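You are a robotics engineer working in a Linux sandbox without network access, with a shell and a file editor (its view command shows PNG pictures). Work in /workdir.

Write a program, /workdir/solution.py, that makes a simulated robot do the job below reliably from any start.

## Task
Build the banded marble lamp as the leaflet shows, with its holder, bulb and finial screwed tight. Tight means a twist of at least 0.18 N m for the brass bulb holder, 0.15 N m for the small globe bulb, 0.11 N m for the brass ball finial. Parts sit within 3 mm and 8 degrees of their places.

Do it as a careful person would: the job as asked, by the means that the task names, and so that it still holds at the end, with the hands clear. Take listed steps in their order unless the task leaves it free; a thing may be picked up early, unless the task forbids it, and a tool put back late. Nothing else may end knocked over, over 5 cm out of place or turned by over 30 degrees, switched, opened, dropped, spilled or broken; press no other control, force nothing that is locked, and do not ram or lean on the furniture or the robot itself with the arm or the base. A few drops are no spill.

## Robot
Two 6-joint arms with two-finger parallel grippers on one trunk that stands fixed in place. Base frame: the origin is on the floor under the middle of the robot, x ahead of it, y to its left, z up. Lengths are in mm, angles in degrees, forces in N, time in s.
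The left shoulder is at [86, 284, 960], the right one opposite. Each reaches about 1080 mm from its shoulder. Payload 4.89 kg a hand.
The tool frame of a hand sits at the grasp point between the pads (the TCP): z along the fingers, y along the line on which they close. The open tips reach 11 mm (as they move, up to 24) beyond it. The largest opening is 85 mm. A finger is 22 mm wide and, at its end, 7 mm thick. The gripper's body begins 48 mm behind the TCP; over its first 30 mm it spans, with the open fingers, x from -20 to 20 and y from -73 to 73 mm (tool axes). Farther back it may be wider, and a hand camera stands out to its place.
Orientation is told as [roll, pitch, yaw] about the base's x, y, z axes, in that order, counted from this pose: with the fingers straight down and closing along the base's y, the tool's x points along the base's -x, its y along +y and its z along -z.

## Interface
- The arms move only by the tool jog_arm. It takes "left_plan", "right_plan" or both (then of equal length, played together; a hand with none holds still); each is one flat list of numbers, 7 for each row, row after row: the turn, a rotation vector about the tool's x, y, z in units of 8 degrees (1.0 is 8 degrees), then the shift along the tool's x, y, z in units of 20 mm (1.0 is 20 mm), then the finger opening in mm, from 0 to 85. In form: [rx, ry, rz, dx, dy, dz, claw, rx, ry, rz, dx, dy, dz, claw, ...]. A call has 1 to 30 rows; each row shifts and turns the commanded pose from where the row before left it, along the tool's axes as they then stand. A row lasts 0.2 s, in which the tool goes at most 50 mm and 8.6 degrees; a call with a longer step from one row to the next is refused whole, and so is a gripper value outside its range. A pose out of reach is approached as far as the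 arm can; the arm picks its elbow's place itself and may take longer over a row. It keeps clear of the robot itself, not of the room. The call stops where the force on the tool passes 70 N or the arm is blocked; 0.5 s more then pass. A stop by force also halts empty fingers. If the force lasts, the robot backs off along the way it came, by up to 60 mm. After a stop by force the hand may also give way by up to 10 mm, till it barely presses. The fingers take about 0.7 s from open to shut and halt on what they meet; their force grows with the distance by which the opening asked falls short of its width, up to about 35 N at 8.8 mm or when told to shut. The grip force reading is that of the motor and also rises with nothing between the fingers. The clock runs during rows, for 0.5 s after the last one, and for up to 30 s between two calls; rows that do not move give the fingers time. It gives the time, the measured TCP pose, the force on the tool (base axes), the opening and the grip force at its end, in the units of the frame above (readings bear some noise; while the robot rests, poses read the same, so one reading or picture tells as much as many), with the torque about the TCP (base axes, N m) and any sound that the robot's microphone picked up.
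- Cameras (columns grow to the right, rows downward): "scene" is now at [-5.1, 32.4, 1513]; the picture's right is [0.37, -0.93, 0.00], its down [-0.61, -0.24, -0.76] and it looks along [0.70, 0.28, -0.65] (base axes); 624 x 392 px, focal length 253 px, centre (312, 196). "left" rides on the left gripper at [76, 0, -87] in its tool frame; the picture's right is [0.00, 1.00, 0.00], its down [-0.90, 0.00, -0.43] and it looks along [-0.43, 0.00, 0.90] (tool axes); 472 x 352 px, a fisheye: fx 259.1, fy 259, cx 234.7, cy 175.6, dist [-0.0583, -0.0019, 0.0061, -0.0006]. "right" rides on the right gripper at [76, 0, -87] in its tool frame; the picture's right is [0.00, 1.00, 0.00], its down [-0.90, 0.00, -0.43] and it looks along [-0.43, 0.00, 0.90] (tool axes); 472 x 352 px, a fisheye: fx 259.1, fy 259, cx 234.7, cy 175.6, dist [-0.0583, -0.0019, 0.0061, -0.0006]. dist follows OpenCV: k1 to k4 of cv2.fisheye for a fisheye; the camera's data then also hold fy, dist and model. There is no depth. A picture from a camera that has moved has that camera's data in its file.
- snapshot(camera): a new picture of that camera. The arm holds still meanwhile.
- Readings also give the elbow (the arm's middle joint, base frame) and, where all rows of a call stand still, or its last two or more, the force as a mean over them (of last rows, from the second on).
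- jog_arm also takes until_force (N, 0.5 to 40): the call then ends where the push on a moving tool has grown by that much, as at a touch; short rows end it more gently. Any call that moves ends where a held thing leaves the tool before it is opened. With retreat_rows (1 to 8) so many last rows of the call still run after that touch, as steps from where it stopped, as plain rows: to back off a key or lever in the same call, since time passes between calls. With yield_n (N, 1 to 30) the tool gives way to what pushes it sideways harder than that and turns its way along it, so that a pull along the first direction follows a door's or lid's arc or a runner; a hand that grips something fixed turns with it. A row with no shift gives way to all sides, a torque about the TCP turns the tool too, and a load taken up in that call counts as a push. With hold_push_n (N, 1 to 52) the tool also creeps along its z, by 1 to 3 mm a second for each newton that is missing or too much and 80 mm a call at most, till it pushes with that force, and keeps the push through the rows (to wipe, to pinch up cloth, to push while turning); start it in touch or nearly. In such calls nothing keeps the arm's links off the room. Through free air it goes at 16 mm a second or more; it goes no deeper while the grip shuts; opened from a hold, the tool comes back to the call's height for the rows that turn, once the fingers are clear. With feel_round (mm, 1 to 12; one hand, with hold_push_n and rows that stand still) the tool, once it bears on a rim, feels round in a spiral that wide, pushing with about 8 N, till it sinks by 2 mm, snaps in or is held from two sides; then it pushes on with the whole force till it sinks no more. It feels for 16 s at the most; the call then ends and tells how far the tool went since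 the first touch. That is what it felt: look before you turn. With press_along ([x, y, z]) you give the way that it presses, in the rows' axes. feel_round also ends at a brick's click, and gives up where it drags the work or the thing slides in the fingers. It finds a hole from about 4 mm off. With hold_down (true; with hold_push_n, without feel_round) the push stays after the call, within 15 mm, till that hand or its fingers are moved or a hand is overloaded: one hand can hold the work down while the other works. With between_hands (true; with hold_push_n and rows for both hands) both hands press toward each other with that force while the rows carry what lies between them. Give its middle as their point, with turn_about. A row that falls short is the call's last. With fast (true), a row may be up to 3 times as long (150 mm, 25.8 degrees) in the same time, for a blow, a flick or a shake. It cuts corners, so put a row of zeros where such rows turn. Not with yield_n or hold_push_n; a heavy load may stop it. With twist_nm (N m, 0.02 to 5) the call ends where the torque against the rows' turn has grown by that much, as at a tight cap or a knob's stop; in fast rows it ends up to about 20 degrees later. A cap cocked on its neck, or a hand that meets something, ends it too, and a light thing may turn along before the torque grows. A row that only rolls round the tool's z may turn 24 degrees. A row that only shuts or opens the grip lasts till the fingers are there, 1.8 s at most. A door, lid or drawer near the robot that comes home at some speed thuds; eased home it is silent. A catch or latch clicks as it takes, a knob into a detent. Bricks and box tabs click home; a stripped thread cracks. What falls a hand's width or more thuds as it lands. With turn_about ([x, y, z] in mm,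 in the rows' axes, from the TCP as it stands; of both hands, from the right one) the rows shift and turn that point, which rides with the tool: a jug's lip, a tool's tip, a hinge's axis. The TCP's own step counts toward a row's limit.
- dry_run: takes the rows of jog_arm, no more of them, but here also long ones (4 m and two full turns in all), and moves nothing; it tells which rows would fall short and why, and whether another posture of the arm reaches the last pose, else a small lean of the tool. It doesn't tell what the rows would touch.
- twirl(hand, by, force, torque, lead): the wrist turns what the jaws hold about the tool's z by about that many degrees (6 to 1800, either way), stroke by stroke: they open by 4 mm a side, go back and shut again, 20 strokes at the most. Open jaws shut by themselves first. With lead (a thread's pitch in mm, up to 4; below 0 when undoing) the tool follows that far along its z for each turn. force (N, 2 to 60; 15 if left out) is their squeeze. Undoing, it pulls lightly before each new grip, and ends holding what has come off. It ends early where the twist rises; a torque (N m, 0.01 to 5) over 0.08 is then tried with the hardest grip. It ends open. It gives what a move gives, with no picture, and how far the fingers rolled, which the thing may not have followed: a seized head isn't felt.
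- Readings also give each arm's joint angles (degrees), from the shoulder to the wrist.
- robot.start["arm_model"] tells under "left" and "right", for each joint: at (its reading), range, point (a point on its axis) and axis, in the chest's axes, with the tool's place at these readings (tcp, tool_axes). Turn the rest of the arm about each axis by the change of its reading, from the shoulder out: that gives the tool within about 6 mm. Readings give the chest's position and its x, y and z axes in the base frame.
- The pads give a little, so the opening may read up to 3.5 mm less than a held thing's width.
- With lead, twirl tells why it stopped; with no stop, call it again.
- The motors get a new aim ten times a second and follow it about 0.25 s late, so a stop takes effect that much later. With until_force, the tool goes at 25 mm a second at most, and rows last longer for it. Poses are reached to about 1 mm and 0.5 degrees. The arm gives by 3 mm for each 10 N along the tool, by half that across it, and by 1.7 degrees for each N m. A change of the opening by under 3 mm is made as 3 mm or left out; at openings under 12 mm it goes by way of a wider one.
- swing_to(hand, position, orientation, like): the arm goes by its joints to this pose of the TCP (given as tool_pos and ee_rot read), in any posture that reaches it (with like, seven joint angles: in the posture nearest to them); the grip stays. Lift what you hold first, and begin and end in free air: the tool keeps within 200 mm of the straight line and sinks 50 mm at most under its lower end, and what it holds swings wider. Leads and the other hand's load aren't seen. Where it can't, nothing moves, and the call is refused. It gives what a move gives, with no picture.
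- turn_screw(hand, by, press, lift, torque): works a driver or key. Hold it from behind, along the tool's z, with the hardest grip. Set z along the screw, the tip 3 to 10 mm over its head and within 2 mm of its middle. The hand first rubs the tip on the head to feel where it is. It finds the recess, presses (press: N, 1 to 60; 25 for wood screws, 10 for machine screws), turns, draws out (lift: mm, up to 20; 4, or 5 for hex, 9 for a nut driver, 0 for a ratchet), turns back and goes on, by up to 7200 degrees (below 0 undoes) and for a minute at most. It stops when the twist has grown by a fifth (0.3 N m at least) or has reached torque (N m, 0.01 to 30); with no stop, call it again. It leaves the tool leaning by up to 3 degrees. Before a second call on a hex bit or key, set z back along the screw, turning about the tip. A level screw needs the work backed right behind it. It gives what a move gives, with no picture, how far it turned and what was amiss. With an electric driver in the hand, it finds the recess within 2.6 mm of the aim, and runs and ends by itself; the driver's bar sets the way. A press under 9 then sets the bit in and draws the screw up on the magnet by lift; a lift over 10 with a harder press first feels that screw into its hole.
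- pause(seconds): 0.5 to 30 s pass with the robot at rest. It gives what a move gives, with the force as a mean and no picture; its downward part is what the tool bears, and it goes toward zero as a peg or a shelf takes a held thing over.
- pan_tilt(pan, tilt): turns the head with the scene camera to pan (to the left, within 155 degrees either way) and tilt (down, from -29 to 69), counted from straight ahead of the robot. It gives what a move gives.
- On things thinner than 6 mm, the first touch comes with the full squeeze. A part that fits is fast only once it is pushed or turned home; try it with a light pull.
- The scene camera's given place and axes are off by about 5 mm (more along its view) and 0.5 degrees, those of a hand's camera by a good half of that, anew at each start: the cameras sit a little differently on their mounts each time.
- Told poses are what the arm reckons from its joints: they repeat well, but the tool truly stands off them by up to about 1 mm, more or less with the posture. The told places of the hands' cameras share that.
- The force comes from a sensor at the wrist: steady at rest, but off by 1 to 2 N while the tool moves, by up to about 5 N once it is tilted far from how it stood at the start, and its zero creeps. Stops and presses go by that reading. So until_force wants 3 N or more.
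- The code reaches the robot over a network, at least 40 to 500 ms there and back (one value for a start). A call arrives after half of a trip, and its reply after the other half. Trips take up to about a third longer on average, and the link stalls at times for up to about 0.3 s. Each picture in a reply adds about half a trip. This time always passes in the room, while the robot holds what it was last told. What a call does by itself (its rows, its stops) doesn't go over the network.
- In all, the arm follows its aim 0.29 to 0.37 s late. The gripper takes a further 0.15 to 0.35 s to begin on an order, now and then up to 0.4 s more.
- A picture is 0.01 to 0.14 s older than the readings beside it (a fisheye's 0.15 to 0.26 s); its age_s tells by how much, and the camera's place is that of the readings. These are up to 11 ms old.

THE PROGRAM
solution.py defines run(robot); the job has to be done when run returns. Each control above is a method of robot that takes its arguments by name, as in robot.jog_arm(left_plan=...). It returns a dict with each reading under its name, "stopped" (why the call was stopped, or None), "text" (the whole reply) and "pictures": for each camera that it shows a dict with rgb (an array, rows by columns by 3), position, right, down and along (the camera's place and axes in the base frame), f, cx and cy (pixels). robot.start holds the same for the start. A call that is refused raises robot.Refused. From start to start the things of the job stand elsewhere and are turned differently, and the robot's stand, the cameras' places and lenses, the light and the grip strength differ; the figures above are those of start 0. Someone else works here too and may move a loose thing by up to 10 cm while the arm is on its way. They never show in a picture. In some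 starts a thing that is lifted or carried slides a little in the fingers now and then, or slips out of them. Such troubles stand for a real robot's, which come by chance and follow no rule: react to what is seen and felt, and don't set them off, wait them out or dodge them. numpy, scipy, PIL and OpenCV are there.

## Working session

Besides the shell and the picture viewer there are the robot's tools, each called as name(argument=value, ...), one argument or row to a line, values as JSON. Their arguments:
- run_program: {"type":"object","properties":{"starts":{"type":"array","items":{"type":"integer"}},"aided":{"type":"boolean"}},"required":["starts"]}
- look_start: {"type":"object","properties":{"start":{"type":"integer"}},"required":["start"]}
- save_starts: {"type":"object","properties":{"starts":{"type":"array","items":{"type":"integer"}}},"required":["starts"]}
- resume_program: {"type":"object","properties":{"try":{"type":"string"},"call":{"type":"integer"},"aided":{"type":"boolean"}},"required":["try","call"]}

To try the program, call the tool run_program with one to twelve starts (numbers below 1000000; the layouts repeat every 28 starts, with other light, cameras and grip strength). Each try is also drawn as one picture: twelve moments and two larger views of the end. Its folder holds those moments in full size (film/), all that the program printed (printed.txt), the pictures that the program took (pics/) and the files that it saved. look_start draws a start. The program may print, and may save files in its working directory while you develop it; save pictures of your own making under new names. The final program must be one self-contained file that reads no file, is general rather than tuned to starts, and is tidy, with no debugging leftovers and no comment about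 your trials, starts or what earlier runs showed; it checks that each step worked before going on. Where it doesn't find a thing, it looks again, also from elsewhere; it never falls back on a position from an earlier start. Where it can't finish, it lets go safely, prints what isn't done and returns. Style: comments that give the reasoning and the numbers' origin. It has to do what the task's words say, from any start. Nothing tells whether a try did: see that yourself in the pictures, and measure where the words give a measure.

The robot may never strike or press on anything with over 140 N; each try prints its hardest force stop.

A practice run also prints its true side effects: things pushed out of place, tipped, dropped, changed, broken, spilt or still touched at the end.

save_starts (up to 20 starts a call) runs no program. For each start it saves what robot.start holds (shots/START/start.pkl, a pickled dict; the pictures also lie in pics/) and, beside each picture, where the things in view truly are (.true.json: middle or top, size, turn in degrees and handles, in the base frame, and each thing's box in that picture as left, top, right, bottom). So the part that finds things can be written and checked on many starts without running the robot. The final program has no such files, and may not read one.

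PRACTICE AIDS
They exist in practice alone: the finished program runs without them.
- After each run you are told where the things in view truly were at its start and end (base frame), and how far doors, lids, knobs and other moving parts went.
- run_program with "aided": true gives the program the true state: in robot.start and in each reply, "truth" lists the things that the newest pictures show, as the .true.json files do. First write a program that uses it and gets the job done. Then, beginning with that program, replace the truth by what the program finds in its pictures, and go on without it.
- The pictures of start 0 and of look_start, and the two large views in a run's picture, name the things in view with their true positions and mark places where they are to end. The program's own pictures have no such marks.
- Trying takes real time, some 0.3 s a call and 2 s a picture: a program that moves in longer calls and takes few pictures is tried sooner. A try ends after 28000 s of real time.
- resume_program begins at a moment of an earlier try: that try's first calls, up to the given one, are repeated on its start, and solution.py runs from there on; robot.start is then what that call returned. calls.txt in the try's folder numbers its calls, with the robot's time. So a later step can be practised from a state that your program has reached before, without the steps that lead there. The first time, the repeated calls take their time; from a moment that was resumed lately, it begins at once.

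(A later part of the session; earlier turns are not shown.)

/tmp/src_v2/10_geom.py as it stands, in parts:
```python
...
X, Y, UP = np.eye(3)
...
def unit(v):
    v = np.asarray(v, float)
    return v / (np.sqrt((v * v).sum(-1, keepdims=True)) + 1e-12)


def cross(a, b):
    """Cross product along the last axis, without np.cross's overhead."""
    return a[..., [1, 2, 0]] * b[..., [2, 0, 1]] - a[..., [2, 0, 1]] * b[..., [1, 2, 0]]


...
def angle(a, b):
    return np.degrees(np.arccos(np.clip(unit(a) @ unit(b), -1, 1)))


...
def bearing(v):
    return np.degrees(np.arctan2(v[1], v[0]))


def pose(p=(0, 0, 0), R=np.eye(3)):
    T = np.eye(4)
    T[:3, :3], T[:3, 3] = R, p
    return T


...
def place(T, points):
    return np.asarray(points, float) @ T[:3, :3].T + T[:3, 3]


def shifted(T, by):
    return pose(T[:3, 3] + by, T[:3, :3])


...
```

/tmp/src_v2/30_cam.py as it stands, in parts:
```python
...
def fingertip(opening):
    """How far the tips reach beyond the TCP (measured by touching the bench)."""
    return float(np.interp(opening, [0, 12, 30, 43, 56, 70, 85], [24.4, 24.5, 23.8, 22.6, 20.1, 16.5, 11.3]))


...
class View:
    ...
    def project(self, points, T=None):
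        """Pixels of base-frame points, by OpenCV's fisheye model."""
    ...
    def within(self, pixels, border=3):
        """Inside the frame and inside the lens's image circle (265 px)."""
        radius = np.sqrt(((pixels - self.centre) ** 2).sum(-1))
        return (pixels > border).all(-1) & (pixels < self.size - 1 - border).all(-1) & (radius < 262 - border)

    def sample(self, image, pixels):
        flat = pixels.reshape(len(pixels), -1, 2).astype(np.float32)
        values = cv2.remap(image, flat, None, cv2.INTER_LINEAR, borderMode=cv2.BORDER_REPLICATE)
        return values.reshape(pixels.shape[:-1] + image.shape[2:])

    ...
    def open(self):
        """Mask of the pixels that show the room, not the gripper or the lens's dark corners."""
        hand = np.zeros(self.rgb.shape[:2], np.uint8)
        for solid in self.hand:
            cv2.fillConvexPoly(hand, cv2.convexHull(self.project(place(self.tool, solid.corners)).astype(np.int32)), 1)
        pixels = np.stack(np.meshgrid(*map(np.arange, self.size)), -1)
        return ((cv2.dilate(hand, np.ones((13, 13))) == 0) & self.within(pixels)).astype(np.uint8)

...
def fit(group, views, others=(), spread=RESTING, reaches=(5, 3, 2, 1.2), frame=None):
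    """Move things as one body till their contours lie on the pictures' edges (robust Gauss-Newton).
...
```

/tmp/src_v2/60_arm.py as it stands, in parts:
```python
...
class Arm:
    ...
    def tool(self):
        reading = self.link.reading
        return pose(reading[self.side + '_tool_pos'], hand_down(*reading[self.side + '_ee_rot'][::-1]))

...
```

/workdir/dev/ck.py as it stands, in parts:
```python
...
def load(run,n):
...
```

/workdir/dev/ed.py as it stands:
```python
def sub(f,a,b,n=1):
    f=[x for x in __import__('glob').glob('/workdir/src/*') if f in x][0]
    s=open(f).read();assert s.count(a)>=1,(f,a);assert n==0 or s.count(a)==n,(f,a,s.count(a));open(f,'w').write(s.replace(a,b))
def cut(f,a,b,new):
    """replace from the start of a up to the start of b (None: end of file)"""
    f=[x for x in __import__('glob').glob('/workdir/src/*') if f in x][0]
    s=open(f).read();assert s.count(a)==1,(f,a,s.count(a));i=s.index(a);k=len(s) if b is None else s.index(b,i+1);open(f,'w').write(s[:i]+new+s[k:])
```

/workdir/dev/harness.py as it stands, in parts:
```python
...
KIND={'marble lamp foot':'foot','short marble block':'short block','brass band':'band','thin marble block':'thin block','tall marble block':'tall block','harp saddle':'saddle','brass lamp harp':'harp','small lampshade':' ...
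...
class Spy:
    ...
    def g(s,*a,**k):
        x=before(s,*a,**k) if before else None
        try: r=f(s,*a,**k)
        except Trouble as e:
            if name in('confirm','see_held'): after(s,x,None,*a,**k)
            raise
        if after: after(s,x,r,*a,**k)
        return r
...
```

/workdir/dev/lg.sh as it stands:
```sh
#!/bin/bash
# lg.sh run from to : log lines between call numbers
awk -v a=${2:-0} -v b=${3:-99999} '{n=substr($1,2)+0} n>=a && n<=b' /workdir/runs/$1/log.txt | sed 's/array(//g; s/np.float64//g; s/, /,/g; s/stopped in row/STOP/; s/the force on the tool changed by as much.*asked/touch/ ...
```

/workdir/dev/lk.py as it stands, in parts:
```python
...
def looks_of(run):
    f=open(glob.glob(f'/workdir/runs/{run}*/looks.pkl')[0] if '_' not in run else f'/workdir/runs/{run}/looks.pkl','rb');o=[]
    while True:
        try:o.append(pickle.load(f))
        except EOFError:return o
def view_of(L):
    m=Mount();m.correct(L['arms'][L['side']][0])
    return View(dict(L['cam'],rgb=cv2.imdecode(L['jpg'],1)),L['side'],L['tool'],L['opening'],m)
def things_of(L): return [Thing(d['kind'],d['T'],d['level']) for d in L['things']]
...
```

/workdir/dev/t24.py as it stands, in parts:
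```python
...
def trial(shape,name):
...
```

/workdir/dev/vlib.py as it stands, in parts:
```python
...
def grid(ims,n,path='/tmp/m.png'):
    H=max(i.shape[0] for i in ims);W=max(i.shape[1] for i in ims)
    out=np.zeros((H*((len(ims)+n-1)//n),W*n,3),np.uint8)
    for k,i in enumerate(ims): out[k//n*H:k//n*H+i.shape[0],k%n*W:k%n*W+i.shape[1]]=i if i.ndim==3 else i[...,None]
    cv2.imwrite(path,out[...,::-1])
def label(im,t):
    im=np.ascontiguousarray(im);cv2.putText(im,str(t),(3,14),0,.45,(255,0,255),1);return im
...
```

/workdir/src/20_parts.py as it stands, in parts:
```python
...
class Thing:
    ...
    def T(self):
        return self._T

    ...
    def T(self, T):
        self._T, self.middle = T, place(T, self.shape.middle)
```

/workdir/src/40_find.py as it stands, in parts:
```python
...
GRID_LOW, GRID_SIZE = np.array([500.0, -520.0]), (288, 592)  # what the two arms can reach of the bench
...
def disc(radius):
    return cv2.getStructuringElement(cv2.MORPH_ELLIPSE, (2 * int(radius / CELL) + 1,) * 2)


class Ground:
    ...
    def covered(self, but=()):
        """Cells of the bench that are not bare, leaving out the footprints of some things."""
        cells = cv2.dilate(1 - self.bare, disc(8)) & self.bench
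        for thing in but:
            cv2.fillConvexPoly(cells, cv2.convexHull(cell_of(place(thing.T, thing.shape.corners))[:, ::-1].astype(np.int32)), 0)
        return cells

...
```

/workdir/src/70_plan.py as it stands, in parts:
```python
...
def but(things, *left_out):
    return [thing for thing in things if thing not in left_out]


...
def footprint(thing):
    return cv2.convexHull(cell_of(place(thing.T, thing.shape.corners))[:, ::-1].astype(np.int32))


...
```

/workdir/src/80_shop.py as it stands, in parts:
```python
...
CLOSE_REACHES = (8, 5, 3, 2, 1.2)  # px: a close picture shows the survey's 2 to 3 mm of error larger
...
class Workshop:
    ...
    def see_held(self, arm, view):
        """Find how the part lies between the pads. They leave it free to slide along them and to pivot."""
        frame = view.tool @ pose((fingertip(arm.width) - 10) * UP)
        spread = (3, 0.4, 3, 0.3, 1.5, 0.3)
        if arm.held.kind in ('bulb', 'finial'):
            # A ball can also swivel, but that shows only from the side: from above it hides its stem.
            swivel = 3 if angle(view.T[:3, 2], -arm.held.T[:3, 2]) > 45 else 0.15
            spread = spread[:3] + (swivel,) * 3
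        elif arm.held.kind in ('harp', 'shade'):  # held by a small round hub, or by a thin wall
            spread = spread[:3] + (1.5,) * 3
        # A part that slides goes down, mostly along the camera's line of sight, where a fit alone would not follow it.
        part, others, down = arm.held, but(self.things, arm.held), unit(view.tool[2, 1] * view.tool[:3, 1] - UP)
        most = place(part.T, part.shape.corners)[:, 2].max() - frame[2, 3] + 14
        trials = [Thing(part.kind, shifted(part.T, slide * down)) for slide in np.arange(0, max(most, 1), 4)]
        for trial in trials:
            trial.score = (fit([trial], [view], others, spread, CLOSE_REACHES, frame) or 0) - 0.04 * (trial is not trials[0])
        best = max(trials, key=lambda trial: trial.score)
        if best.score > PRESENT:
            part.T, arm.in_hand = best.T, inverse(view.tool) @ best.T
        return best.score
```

```bash
cd /workdir/dev; bash lg.sh 020_start30 222 256; python3 lk.py 020_start30 234 250 -k 2 -raw
```

```text
[222 540s]     jog_a l 6  [743.6,43.7,898.3] [-0.2,38.6,89.2] F [-0.3,-0.1,0.3] T [0.08,-0.05,0.02] w 57.1  
[223 540s]     look
[223 540s]   confirm foot 7 moved [ 0.1 -0.1 -0. ] [ 0.  -0.  -0.1] sup 0.69 err [-0.6  0.1  0.5] tilt 0/0 yaw -0.6 err [ 0.5 -0.9 -0. ] tilt 0/0 yaw -0.6
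[223 540s]   SEATED band -0.11 0.3 err [ 0.5 -0.9 -0. ] tilt 0/0 yaw -0.6
[223 540s] CKPT 7  cpu 32
[223 540s] PICK tall block left lean 3 w 51.0 [800.8 528.4 762. ]
[224 547s]     jog_a l 30  [802.6,523.1,939.2] [0.0,38.9,-62.7] F [0.4,0.1,-1.2] T [0.07,0.13,0.03] w 65.3  
[225 550s]     jog_a l 7  [802.5,523.1,842.9] [0.0,38.9,-62.7] F [0.7,-0.1,-1.4] T [0.13,0.18,0.03] w 65.3  
[226 550s]     look
[226 550s]   confirm tall block 1 moved [ 0.1  0.4 -0. ] [-0.  -0.   0.2] sup 0.94 err [-0.1 -0.2 -0. ] tilt 0/0 yaw 0.4 
[227 552s]     jog_a l 8 {'until_force': 5.0} [803.9,522.7,805.1] [-0.2,38.5,-62.8] F [1.1,0.4,-0.9] T [-0.01,0.22,0.11] w 65.3  
[228 554s]     jog_a l 4 {'until_force': 5.0} [803.7,522.3,787.0] [0.4,38.3,-62.4] F [0.8,0.5,-1.2] T [0.03,0.19,0.1] w 65.3  
[229 556s]     jog_a l 3  [803.8,522.3,787.3] [0.3,38.3,-62.5] F [1.2,0.6,-1.3] T [0.03,0.23,0.09] w 51.5  
[230 558s]     jog_a l 5 {'until_force': 9} [803.8,521.8,809.1] [0.7,38.6,-62.3] F [0.3,-0.1,-4.7] T [0.15,0.14,-0.01] w 52.1  
[231 559s]     jog_a l 4  [804.3,522.5,841.8] [0.6,38.6,-62.3] F [0.2,0.2,-4.1] T [0.1,0.1,0.0] w 52.1  
[231 559s] MATE tall block
[232 566s]     jog_a l 30  [744.0,63.0,970.2] [0.4,38.6,89.5] F [0.6,0.2,-2.2] T [0.01,0.06,-0.05] w 52.1  
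[233 567s]     jog_a l 1  [744.0,63.0,970.2] [0.4,38.5,89.4] F [0.5,0.3,-2.1] T [0.01,0.06,-0.04] w 52.1  
[234 567s]     look
[234 567s]   held moved [-0.  -0.6  2.1] [-0.2  0.   0. ] sup 0.13 0.2 err [-1.3  4.3 16.3] tilt 0/2 yaw -1.8
[234 567s]   confirm foot 7 moved [-0.4  0.2 -0. ] [ 0.  -0.   0.1] sup 0.63 err [-1.   0.3  0.5] tilt 0/0 yaw -0.5 err [ 0.  -0.7 -0. ] tilt 0/0 yaw -0.5
[235 569s]     jog_a l 5  [743.6,9.2,965.5] [-0.3,38.9,89.5] F [0.4,0.6,-1.8] T [0.02,0.04,-0.04] w 52.1  
[236 570s]     jog_a l 2  [744.1,8.9,963.9] [-0.2,38.6,89.5] F [-0.1,0.8,13.3] T [-0.07,0.15,-0.05] w 52.1  
[237 572s]     jog_a l 2  [741.8,8.5,960.8] [0.0,38.8,89.5] F [-3.9,-1.3,31.0] T [-0.21,0.45,-0.11] w 51.5  
[238 573s]     jog_a l 17 {'until_force': 5.0} [742.3,8.2,958.6] [-0.1,38.3,89.2] F [0.6,0.4,-1.7] T [0.06,0.06,-0.03] w 51.5 STOP 3 (left hand): touch
[238 573s] FEELROUND tall block 173.7
[239 578s]     jog_a l 3 {'hold_push_n': 8.0,'feel_round': 3,'press_along': [-0.62,0.0,0.78]} [740.9,10.7,935.7] [1.8,38.7,90.5] F [1.3,0.6,-2.7] T [-0.1,-0.04,0.06] w 51.5 STOP 3 (left hand): it sank and bears again,or is held fr
[240 579s]     jog_a l 12 {'until_force': 5.0} [741.0,10.9,935.3] [1.8,38.9,90.5] F [0.2,0.9,-1.2] T [-0.04,-0.02,0.05] w 51.5 STOP 2 (left hand): touch
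[240 579s] FEELROUND tall block 150.5
[241 595s]     jog_a l 3 {'hold_push_n': 8.0,'feel_round': 3,'press_along': [-0.63,-0.02,0.78]} [738.1,14.4,926.5] [1.8,40.9,91.5] F [4.0,-1.6,-3.9] T [-0.01,-0.05,0.0] w 51.5 STOP 3 (left hand): it sank and bears again,or is held
[242 596s]     jog_a l 10 {'until_force': 5.0} [738.6,14.3,926.3] [1.9,41.0,91.6] F [4.1,-1.4,-2.4] T [-0.07,0.05,-0.02] w 51.5 STOP 3 (left hand): touch
[242 596s] FEELROUND tall block 141.8
[243 615s]     jog_a l 3 {'hold_push_n': 8.0,'feel_round': 3,'press_along': [-0.66,-0.03,0.75]} [744.0,15.7,893.6] [6.9,40.9,93.5] F [0.5,0.8,0.4] T [-0.04,0.11,-0.03] w 51.5 STOP 3 (left hand): it sank and bears again,or is held 
[244 616s]     jog_a l 4 {'until_force': 5.0} [744.0,15.8,893.5] [7.0,40.9,93.5] F [1.0,0.7,0.7] T [-0.1,0.09,-0.01] w 51.5 STOP 3 (left hand): touch
[245 616s]     look
[245 616s]   held moved [ 0.3 -0.7  6.4] [-0.1 -0.   0.1] sup 0.3 0.49 err [-1.   5.4 15.5] tilt 6/0 yaw -0.0
[245 616s] FEELROUND tall block 115.6
[246 634s]     jog_a l 3 {'hold_push_n': 8.0,'feel_round': 3,'press_along': [-0.65,-0.09,0.75]} [744.5,15.3,893.3] [6.6,42.0,94.4] F [2.6,-0.4,5.8] T [-0.2,0.12,0.03] w 51.5  {'the left tool went since the first touch': [0.5,-0.5,
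[247 635s]     jog_a l 5 {'until_force': 5.0} [744.3,15.5,893.3] [6.7,41.9,94.5] F [0.9,-0.1,1.0] T [-0.05,0.04,-0.02] w 51.5 STOP 3 (left hand): touch
[248 638s]     jog_a l 14 {'until_force': 12} [743.7,15.5,958.2] [6.7,41.4,94.5] F [0.0,0.5,-2.5] T [-0.03,0.0,-0.01] w 51.5  
[249 640s]     jog_a l 8  [744.2,65.2,959.9] [-0.2,38.4,89.2] F [0.1,-0.1,-2.5] T [0.03,-0.01,-0.02] w 51.5  
[250 640s]     look
[250 640s]   held moved [-0.1 -0.4  0.6] [-0. -0. -0.] sup 0.15 0.15 err [-2.3  3.2 16. ] tilt 0/7 yaw 0.4
[250 640s]   confirm foot 7 moved [ 0.4 -0.6 -0. ] [ 0.  -0.   0.9] sup 0.64 err [-0.5 -0.4  0.5] tilt 0/0 yaw 0.4 err [-0.5 -0.4 -0. ] tilt 0/0 yaw 0.4
[251 643s]     jog_a l 5  [743.6,9.5,958.6] [0.0,38.2,90.2] F [0.1,0.6,-2.0] T [-0.01,0.03,0.01] w 51.5  
[252 644s]     jog_a l 2  [743.6,10.2,957.2] [0.2,38.9,90.6] F [-1.6,0.6,12.9] T [-0.11,0.17,-0.03] w 51.5  
[253 645s]     jog_a l 2  [744.0,7.6,955.3] [-0.4,39.4,90.0] F [-2.9,-2.5,33.0] T [-0.56,0.26,-0.01] w 51.5  
[254 646s]     jog_a l 17 {'until_force': 5.0} [745.4,8.2,952.8] [-0.7,39.3,89.8] F [0.7,0.0,-1.9] T [0.1,0.08,-0.07] w 51.5 STOP 3 (left hand): touch
[254 646s] FEELROUND tall block 175.1
[255 664s]     jog_a l 3 {'hold_push_n': 8.0,'feel_round': 3,'press_along': [-0.63,0.01,0.77]} [744.1,6.0,947.4] [-1.2,39.6,88.5] F [2.8,1.0,4.9] T [-0.03,-0.02,-0.05] w 51.5  {'the left tool went since the first touch': [-1.3,-2.
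[256 665s]     jog_a l 16 {'until_force': 5.0} [743.9,5.9,947.5] [-1.1,39.5,89.4] F [1.0,0.1,1.1] T [-0.04,0.1,-0.05] w 51.5 STOP 2 (left hand): touch
[256 665s] FEELROUND tall block 169.8
```

View /tmp/m.png

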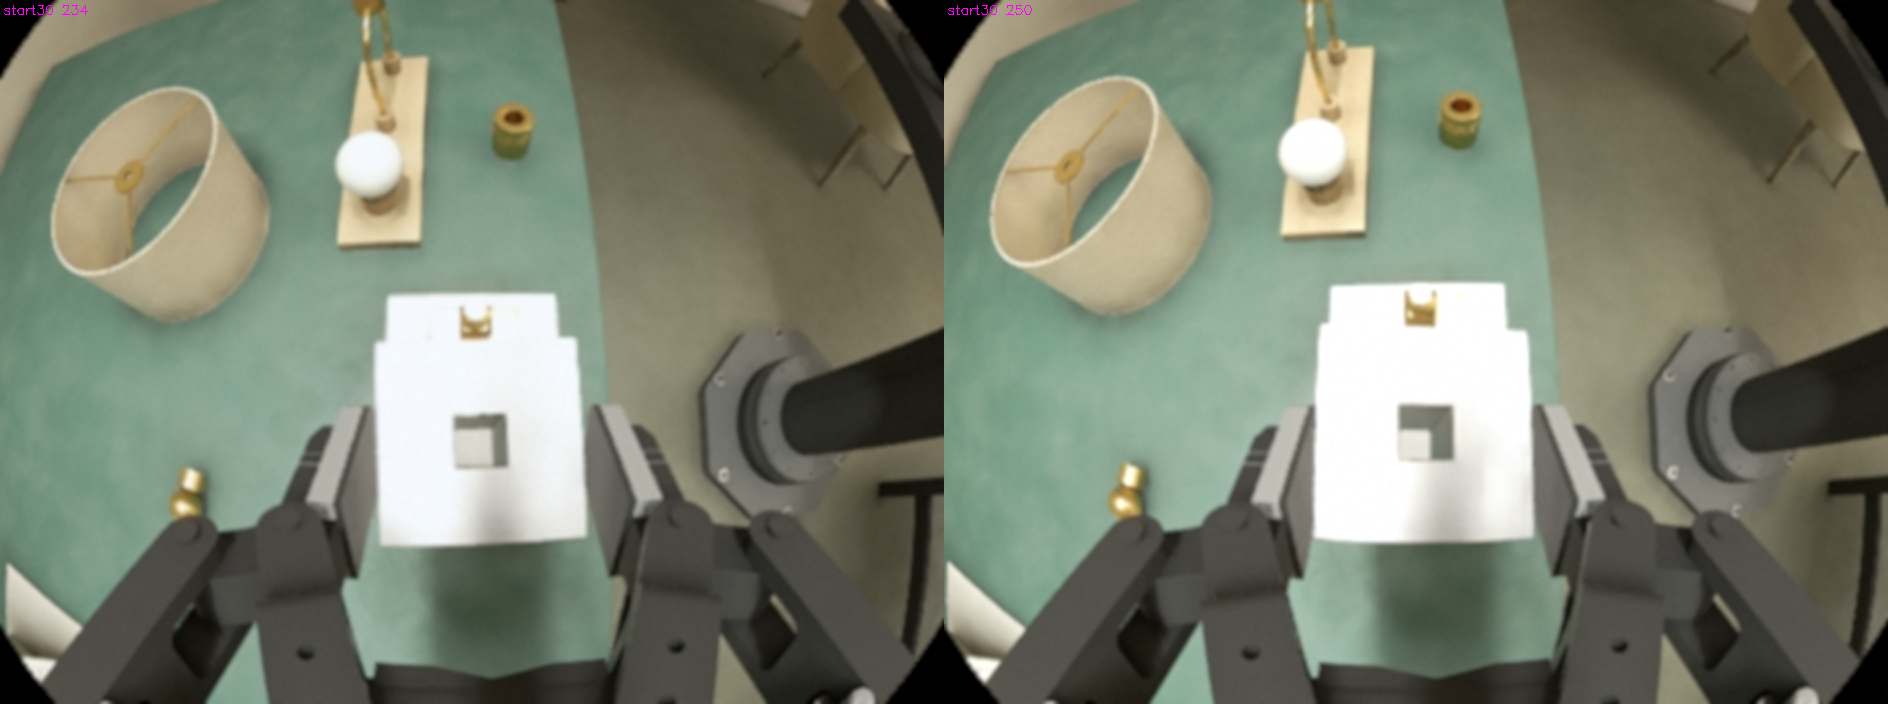

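```bash
cd /workdir/dev; cat > t35.py <<'E'
from t34 import *
LL={L['n']:L for L in looks_of('020_start30')}
for n in (234,250,274):
    L=LL[n];v=view_of(L);TH=things_of(L);e,o,i,H=L['arms'][L['side']];part=TH[i];part.T=v.tool@H
    t=[t for t in L['truth'] if KIND.get(t['name'])==part.kind][0]
    frame=v.tool@pose((fingertip(L['opening'])-10)*UP);down=unit(v.tool[2,1]*v.tool[:3,1]-UP);others=but(TH,part)
    print(n,part.middle-t['centre'],t['tilt'],t['yaw'],bearing(part.T[:3,0]))
    for spread in ((3,.4,3,.3,1.5,.3),(5,1,5,1.5,4,1.5)):
      for reaches in (CLOSE_REACHES,(14,10)+CLOSE_REACHES):
        out=[]
        for s in range(0,28,4):
            tr=Thing(part.kind,shifted(part.T,s*down));sc=fit([tr],[v],others,spread,reaches,frame) or 0
            out.append((round(sc,2),s,tr.middle-t['centre'],round(angle(tr.T[:3,2],UP))))
        print('  ',spread,len(reaches),sorted(out,key=lambda o:-o[0])[:2])
E
python3 t35.py
```

```text
234 [-1.24  4.97 14.19] 2 91.0 179.15099166760737
   (3, 0.4, 3, 0.3, 1.5, 0.3) 5 [(np.float64(0.65), 20, array([-1.19, -0.41, -1.67]), 0), (np.float64(0.61), 24, array([-1.29, -0.44, -2.69]), 0)]
   (3, 0.4, 3, 0.3, 1.5, 0.3) 7 [(np.float64(0.67), 16, array([-1.12, -0.31, -0.3 ]), 0), (np.float64(0.65), 20, array([-1.16, -0.44, -1.56]), 0)]
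   (5, 1, 5, 1.5, 4, 1.5) 5 [(np.float64(0.77), 20, array([-0.91, -0.76, -0.66]), 1), (np.float64(0.77), 24, array([-0.92, -0.76, -0.73]), 1)]
   (5, 1, 5, 1.5, 4, 1.5) 7 [(np.float64(0.77), 0, array([-1.  , -0.66, -0.38]), 1), (np.float64(0.77), 4, array([-0.93, -0.65, -0.44]), 1)]
250 [-2.16  3.57 15.39] 7 89.0 179.41176501996975
   (3, 0.4, 3, 0.3, 1.5, 0.3) 5 [(np.float64(0.25), 16, array([-1.69,  3.97, -1.92]), 0), (np.float64(0.24), 20, array([-1.74,  3.86, -2.92]), 0)]
   (3, 0.4, 3, 0.3, 1.5, 0.3) 7 [(np.float64(0.71), 16, array([-1.88, -1.63, -0.94]), 0), (np.float64(0.71), 20, array([-1.87, -1.69, -1.3 ]), 0)]
   (5, 1, 5, 1.5, 4, 1.5) 5 [(np.float64(0.26), 4, array([-2.17,  0.99,  6.53]), 1), (np.float64(0.25), 12, array([-1.61,  4.61, -1.21]), 2)]
   (5, 1, 5, 1.5, 4, 1.5) 7 [(np.float64(0.73), 20, array([-1.59, -1.57, -1.09]), 1), (np.float64(0.73), 24, array([-1.56, -1.57, -1.36]), 1)]
274 [-0.4   6.17  7.36] 1 83.0 172.48838056850101
   (3, 0.4, 3, 0.3, 1.5, 0.3) 5 [(np.float64(0.4), 4, array([-0.29,  7.69, -0.56]), 5), (np.float64(0.4), 8, array([-0.46,  7.97, -2.29]), 5)]
   (3, 0.4, 3, 0.3, 1.5, 0.3) 7 [(np.float64(0.52), 0, array([-0.13,  4.87, 15.28]), 5), (np.float64(0.52), 4, array([ 0.19,  4.79, 15.15]), 5)]
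   (5, 1, 5, 1.5, 4, 1.5) 5 [(np.float64(0.41), 0, array([-0.1 ,  7.98, -0.42]), 4), (np.float64(0.41), 4, array([-0.14,  7.82, -0.8 ]), 5)]
   (5, 1, 5, 1.5, 4, 1.5) 7 [(np.float64(0.54), 0, array([ 1.58,  4.24, 15.49]), 6), (np.float64(0.5), 4, array([2.4 , 5.32, 8.26]), 7)]
```

```bash
cd /workdir/dev; grep -h -o "'the [a-z]* [a-z ]*leant[^}]*}" ../runs/020*/log.txt | sort | uniq -c | head -5; grep -h "SEATED" ../runs/020*/log.txt | awk '{k=$4; if($5=="block"){s=$7} else {s=$6}; a[k]=a[k]" "s} END{for(k in a)print k,a[k]}' | cut -c1-260; cat vlib.py | head -60; ls ../shots/13 ../shots/13/pics; python3 -c "
import json;d=json.load(open('/workdir/shots/13/pics/000_scene.true.json'));print(d.keys());print([t['name'] for t in d['things']]);print(d['things'][0])"
```

```text
      1 'the left forearm leant on something, up to 17 N': ''}
      1 'the left forearm leant on something, up to 18 N': '', 'hardest press of base, trunk or arm so far': '36 N'}
      1 'the left forearm leant on something, up to 19 N': '', 'hardest press of base, trunk or arm so far': '32 N'}
      1 'the left forearm leant on something, up to 19 N': '', 'hardest press of base, trunk or arm so far': '34 N'}
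      1 'the left forearm leant on something, up to 33 N': '', 'hardest press of base, trunk or arm so far': '31 N'}
finial  0.54
tall  0.5 0.55 0.55 0.46 0.53 0.52 0.55 0.47
bulb  0.83 0.71 0.54 0.83 0.81 0.7 0.76 0.43 0.86 0.84 0.79 0.79 0.75 0.8 0.79 0.84 0.84
harp  0.59 0.75 0.76 0.69 0.73 0.69 0.64 0.65 0.64 0.66 0.63 0.61 0.53 0.58 0.57 0.59 0.59 0.56 0.64 0.62 0.6 0.66 0.61 0.3
short  0.43 0.35 0.27 0.43 0.23 0.34 0.36 0.33 0.43 0.57
saddle  0.67 0.68 0.73 0.62 0.71 0.64 0.71
holder  0.6 0.6 0.68 0.65 0.6 0.63 0.61
band  0.49 0.36 0.28 0.59 0.51 0.36 0.29 0.3 0.66 0.3 0.46 0.47 0.24 0.42 0.58 0.36 0.31 0.31 0.43 0.3 0.53 0.41 0.29 0.58 0.47 0.35 0.29 0.22 0.3
thin  0.35 0.23 0.5 0.3 0.28 0.6 0.36 0.43 0.29 0.5 0.2 0.47 0.22 0.4 0.28 0.4 0.41 0.44 0.3
shade  0.73
import numpy as np, cv2, pickle, json
def project(p,P):
    P=np.asarray(P,float);d=P-p['position']
    x=d@p['right'];y=d@p['down'];z=d@p['along']
    if p.get('model')=='fisheye':
        r=np.hypot(x,y)+1e-9;th=np.arctan2(r,z);k=p['dist'];t2=th*th
        td=th*(1+t2*(k[0]+t2*(k[1]+t2*(k[2]+t2*k[3]))))
        return np.stack([p['cx']+p['f']*td*x/r,p['cy']+p['fy']*td*y/r],-1)
    return np.stack([p['cx']+p['f']*x/z,p['cy']+p['f']*y/z],-1)
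def plane(p,c,u,v,w,h,res):
    a=(np.arange(int(w/res))+.5)*res-w/2;b=(np.arange(int(h/res))+.5)*res-h/2
    P=np.array(c,float)+a[None,:,None]*np.array(u,float)+b[:,None,None]*np.array(v,float)
    m=project(p,P).astype(np.float32)
    return cv2.remap(p['rgb'],m[...,0],m[...,1],cv2.INTER_CUBIC)
def face(p,t,w,h,res):
    a=np.array(t,float)-p['position'];a/=np.linalg.norm(a)
    r=np.cross(a,[0,0,1.]);r/=np.linalg.norm(r);d=np.cross(a,r)
    return plane(p,t,r,d,w,h,res)
def grid(ims,n,path='/tmp/m.png'):
    H=max(i.shape[0] for i in ims);W=max(i.shape[1] for i in ims)
    out=np.zeros((H*((len(ims)+n-1)//n),W*n,3),np.uint8)
    for k,i in enumerate(ims): out[k//n*H:k//n*H+i.shape[0],k%n*W:k%n*W+i.shape[1]]=i if i.ndim==3 else i[...,None]
    cv2.imwrite(path,out[...,::-1])
def label(im,t):
    im=np.ascontiguousarray(im);cv2.putText(im,str(t),(3,14),0,.45,(255,0,255),1);return im
def loadpic(path):
    p=json.load(open(path[:-4]+'.json'))
    p={k:(np.array(v) if isinstance(v,list) else v) for k,v in p.items()};p['rgb']=cv2.imread(path)[...,::-1].copy();return p
../shots/13:
pics
start.pkl

../shots/13/pics:
000_left.json
000_left.png
000_left.true.json
000_right.json
000_right.png
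000_right.true.json
000_scene.json
000_scene.png
000_scene.true.json
dict_keys(['time_s', 'things'])
['marble lamp foot', 'short marble block', 'brass band', 'thin marble block', 'brass band', 'thin marble block', 'brass band', 'tall marble block', 'harp saddle', 'brass lamp harp', 'small lampshade', 'brass bulb holder', 'small globe bulb', 'brass ball finial', 'oak parts stand', 'oak peg board']
{'name': 'marble lamp foot', 'centre': [831.0, 162.0, 821.0], 'size': [110.0, 110.0, 163.0], 'yaw': -11.0, 'tilt': 0, 'foot_top_z': [740.0, 903.0], 'box': [288, 157, 328, 209]}
```

```bash
cd /workdir/dev; cat > t36.py <<'E'
from lk import *
ims=[]
for run in sorted(glob.glob(f'/workdir/runs/{sys.argv[1]}_start*')):
    LL=looks_of(run.split('/')[-1]);lf=None
    for L in LL:
        c=[t for t in things_of(L) if t.kind=='leaflet']
        if c: lf=c[0];break
    if lf is None: print(run,'none');continue
    a,b=np.meshgrid(np.linspace(0,1,330),np.linspace(0,1,230))
    P=place(lf.T,(np.array([125,210,269])+a[...,None]*np.array([0,-420,0])+b[...,None]*np.array([-125,0,-269])))
    best=None
    for L in LL[:13]:
        v=view_of(L);u=v.project(P);ok=v.within(u)&(v.sample(v.open,u)>0)
        area=ok.mean()**2*abs(np.cross(u[0,-1]-u[-1,0],u[0,0]-u[-1,-1]))
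        if best is None or area>best[0]:best=area,v,u
    ims.append(label(cv2.remap(best[1].rgb,best[2].astype(np.float32),None,cv2.INTER_CUBIC),run[-2:]))
grid(ims,4)
E
python3 t36.py 020 2>&1 | grep -v -i "warn\|area=" 
```

```text
(no output)
```

View /tmp/m.png

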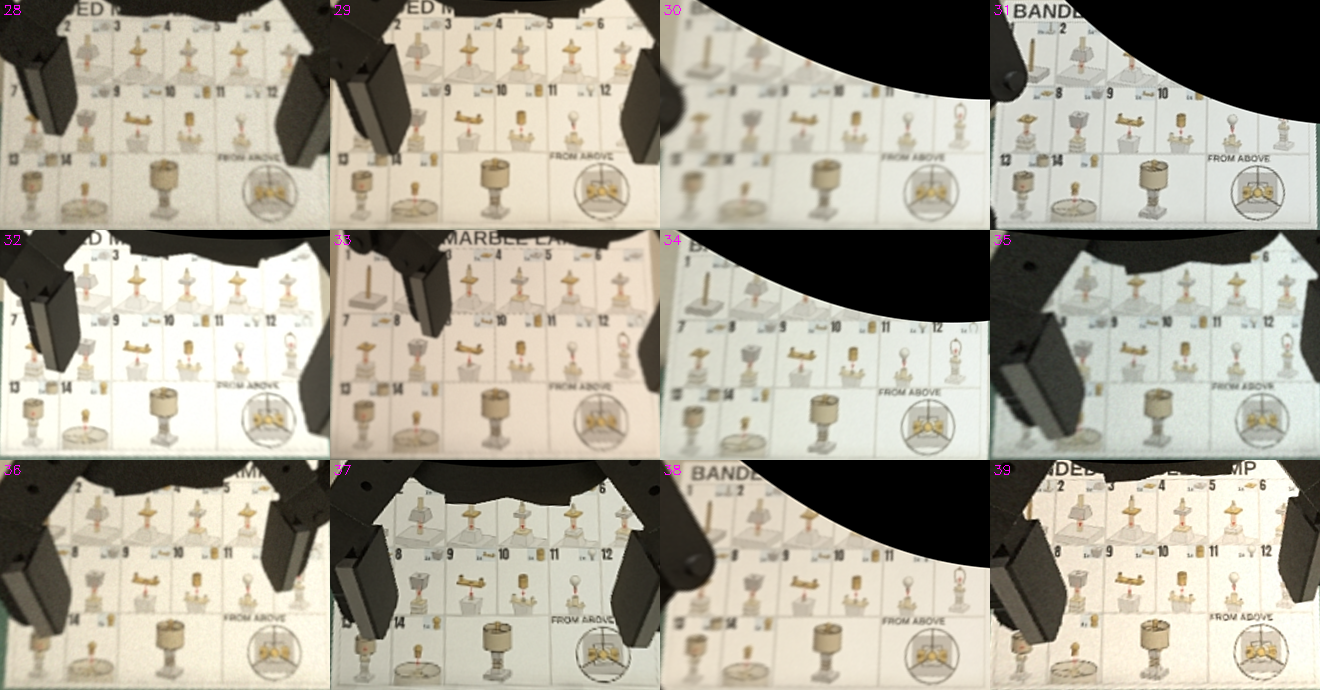

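```bash
cd /workdir/dev; cp -r ../src /tmp/src_v3; python3 - <<'E'
from ed import *
sub('80_shop',"""        for trial in trials:
            trial.score = (fit([trial], [view], others, spread, CLOSE_REACHES, frame) or 0) - 0.04 * (trial is not trials[0])
""","""        for trial in trials:
            slid = trial is not trials[0]  # then it may have gone sideways too
            trial.score = (fit([trial], [view], others, spread, (14, 10) * slid + CLOSE_REACHES, frame) or 0) - 0.04 * slid
""")
E
export OMP_NUM_THREADS=1 OPENBLAS_NUM_THREADS=1; python3 t34.py 020
```

```text
30 234 tall block 0.63 [-1.2  5.  14.2] -> [-1.1 -0.3 -0.3] tilt 0/2
30 245 tall block 0.49 [-1.3  6.1  9.1] -> [-1.   5.4 15.5] tilt 6/0
30 271 tall block 0.63 [-0.6  5.2  6.3] -> [-2.  -1.5 -3.1] tilt 6/1
31 54 foot 0.9 [ 0.1  0.  -0.9] -> [ 0.2  0.  -2.5] tilt 0/0
32 39 bulb 0.53 [-2.5 -3.4 -4.5] -> [-2.1 -3.5 -1.8] tilt 0/11
33 222 saddle 0.73 [-0.8 -1.4 -2.4] -> [-0.8 -1.5 -2.7] tilt 0/0
34 44 holder 0.79 [-0.9 -0.7 -0.2] -> [ 0.9 -1.6 -2.6] tilt 2/2
34 192 band 0.74 [-0.4 -1.3  0.8] -> [-0.4 -1.1  2.5] tilt 1/0
35 90 holder 0.68 [ 0.7 -0.1  0.2] -> [ 1.6 -0.6  2.7] tilt 90/90
36 240 holder 0.72 [-1.7  0.7  0.2] -> [-2.5  0.2  2.3] tilt 2/0
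37 73 foot 0.89 [ 0.2 -1.1 46.1] -> [ 0.8 -0.2 -1.2] tilt 0/0
37 130 short block 0.8 [ 0.6 -0.3  6.2] -> [ 0.7 -0.7 -1. ] tilt 1/1
37 137 short block 0 [0.8 1.2 8.1] -> [0.8 1.2 8.1] tilt 1/1
37 140 short block 0.56 [ 0.6  1.4 10.5] -> [ 1.  -0.7  3.7] tilt 1/0
37 143 short block 0.69 [-0.   1.4 10.9] -> [-0.2  1.1 12.9] tilt 0/0
holder       n 22 lateral 0.9 max 2.5 z -0.0 sd 1.1 sup 0.78 min 0.68 tilt sd 0.9
bulb         n 20 lateral 0.9 max 4.1 z -0.1 sd 0.6 sup 0.76 min 0.53 tilt sd 2.6
foot         n 11 lateral 0.7 max 1.6 z -1.5 sd 0.6 sup 0.85 min 0.81 tilt sd 0.4
short block  n 14 lateral 0.9 max 1.4 z -0.3 sd 4.0 sup 0.77 min 0.00 tilt sd 0.5
band         n 30 lateral 0.6 max 1.5 z 0.3 sd 1.1 sup 0.70 min 0.62 tilt sd 0.7
thin block   n 19 lateral 0.7 max 1.2 z 0.0 sd 0.5 sup 0.66 min 0.62 tilt sd 0.7
tall block   n 10 lateral 1.0 max 5.5 z -0.6 sd 5.0 sup 0.77 min 0.49 tilt sd 2.3
saddle       n 14 lateral 0.8 max 2.0 z -1.4 sd 0.5 sup 0.78 min 0.73 tilt sd 0.5
finial       n 7 lateral 0.7 max 1.4 z -0.3 sd 0.8 sup 0.74 min 0.58 tilt sd 0.8
harp         n 24 lateral 1.4 max 2.4 z -0.4 sd 0.5 sup 0.73 min 0.67 tilt sd 0.6
shade        n 1 lateral 1.2 max 1.2 z -0.5 sd 0.0 sup 0.79 min 0.79 tilt sd 0.0
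40.644205808639526
```

```bash
cd /workdir/dev; cat > t37.py <<'E'
from lk import *
ims=[]
for run,n0 in (('020_start34',210),('020_start32',259),('020_start30',159),('020_start30',285)):
    LL=[L for L in looks_of(run) if L['n']>n0][:14];V=[view_of(L) for L in LL[:13]];TH=things_of(LL[0]);g=Ground(V)
    c=g.covered(TH);im=np.dstack([g.bench*60+c*100]*3).astype(np.uint8)
    f=np.zeros(GRID_SIZE,np.uint8)
    for t in TH: cv2.fillConvexPoly(f,footprint(t),1)
    o=cv2.morphologyEx((1-g.bare)&g.bench&(1-cv2.dilate(f,disc(5))),cv2.MORPH_OPEN,disc(8));im[o>0]=(255,0,0)
    ims.append(label(im[::-1,::-1],run))
grid(ims,2)
E
python3 t37.py
```

```text
(no output)
```

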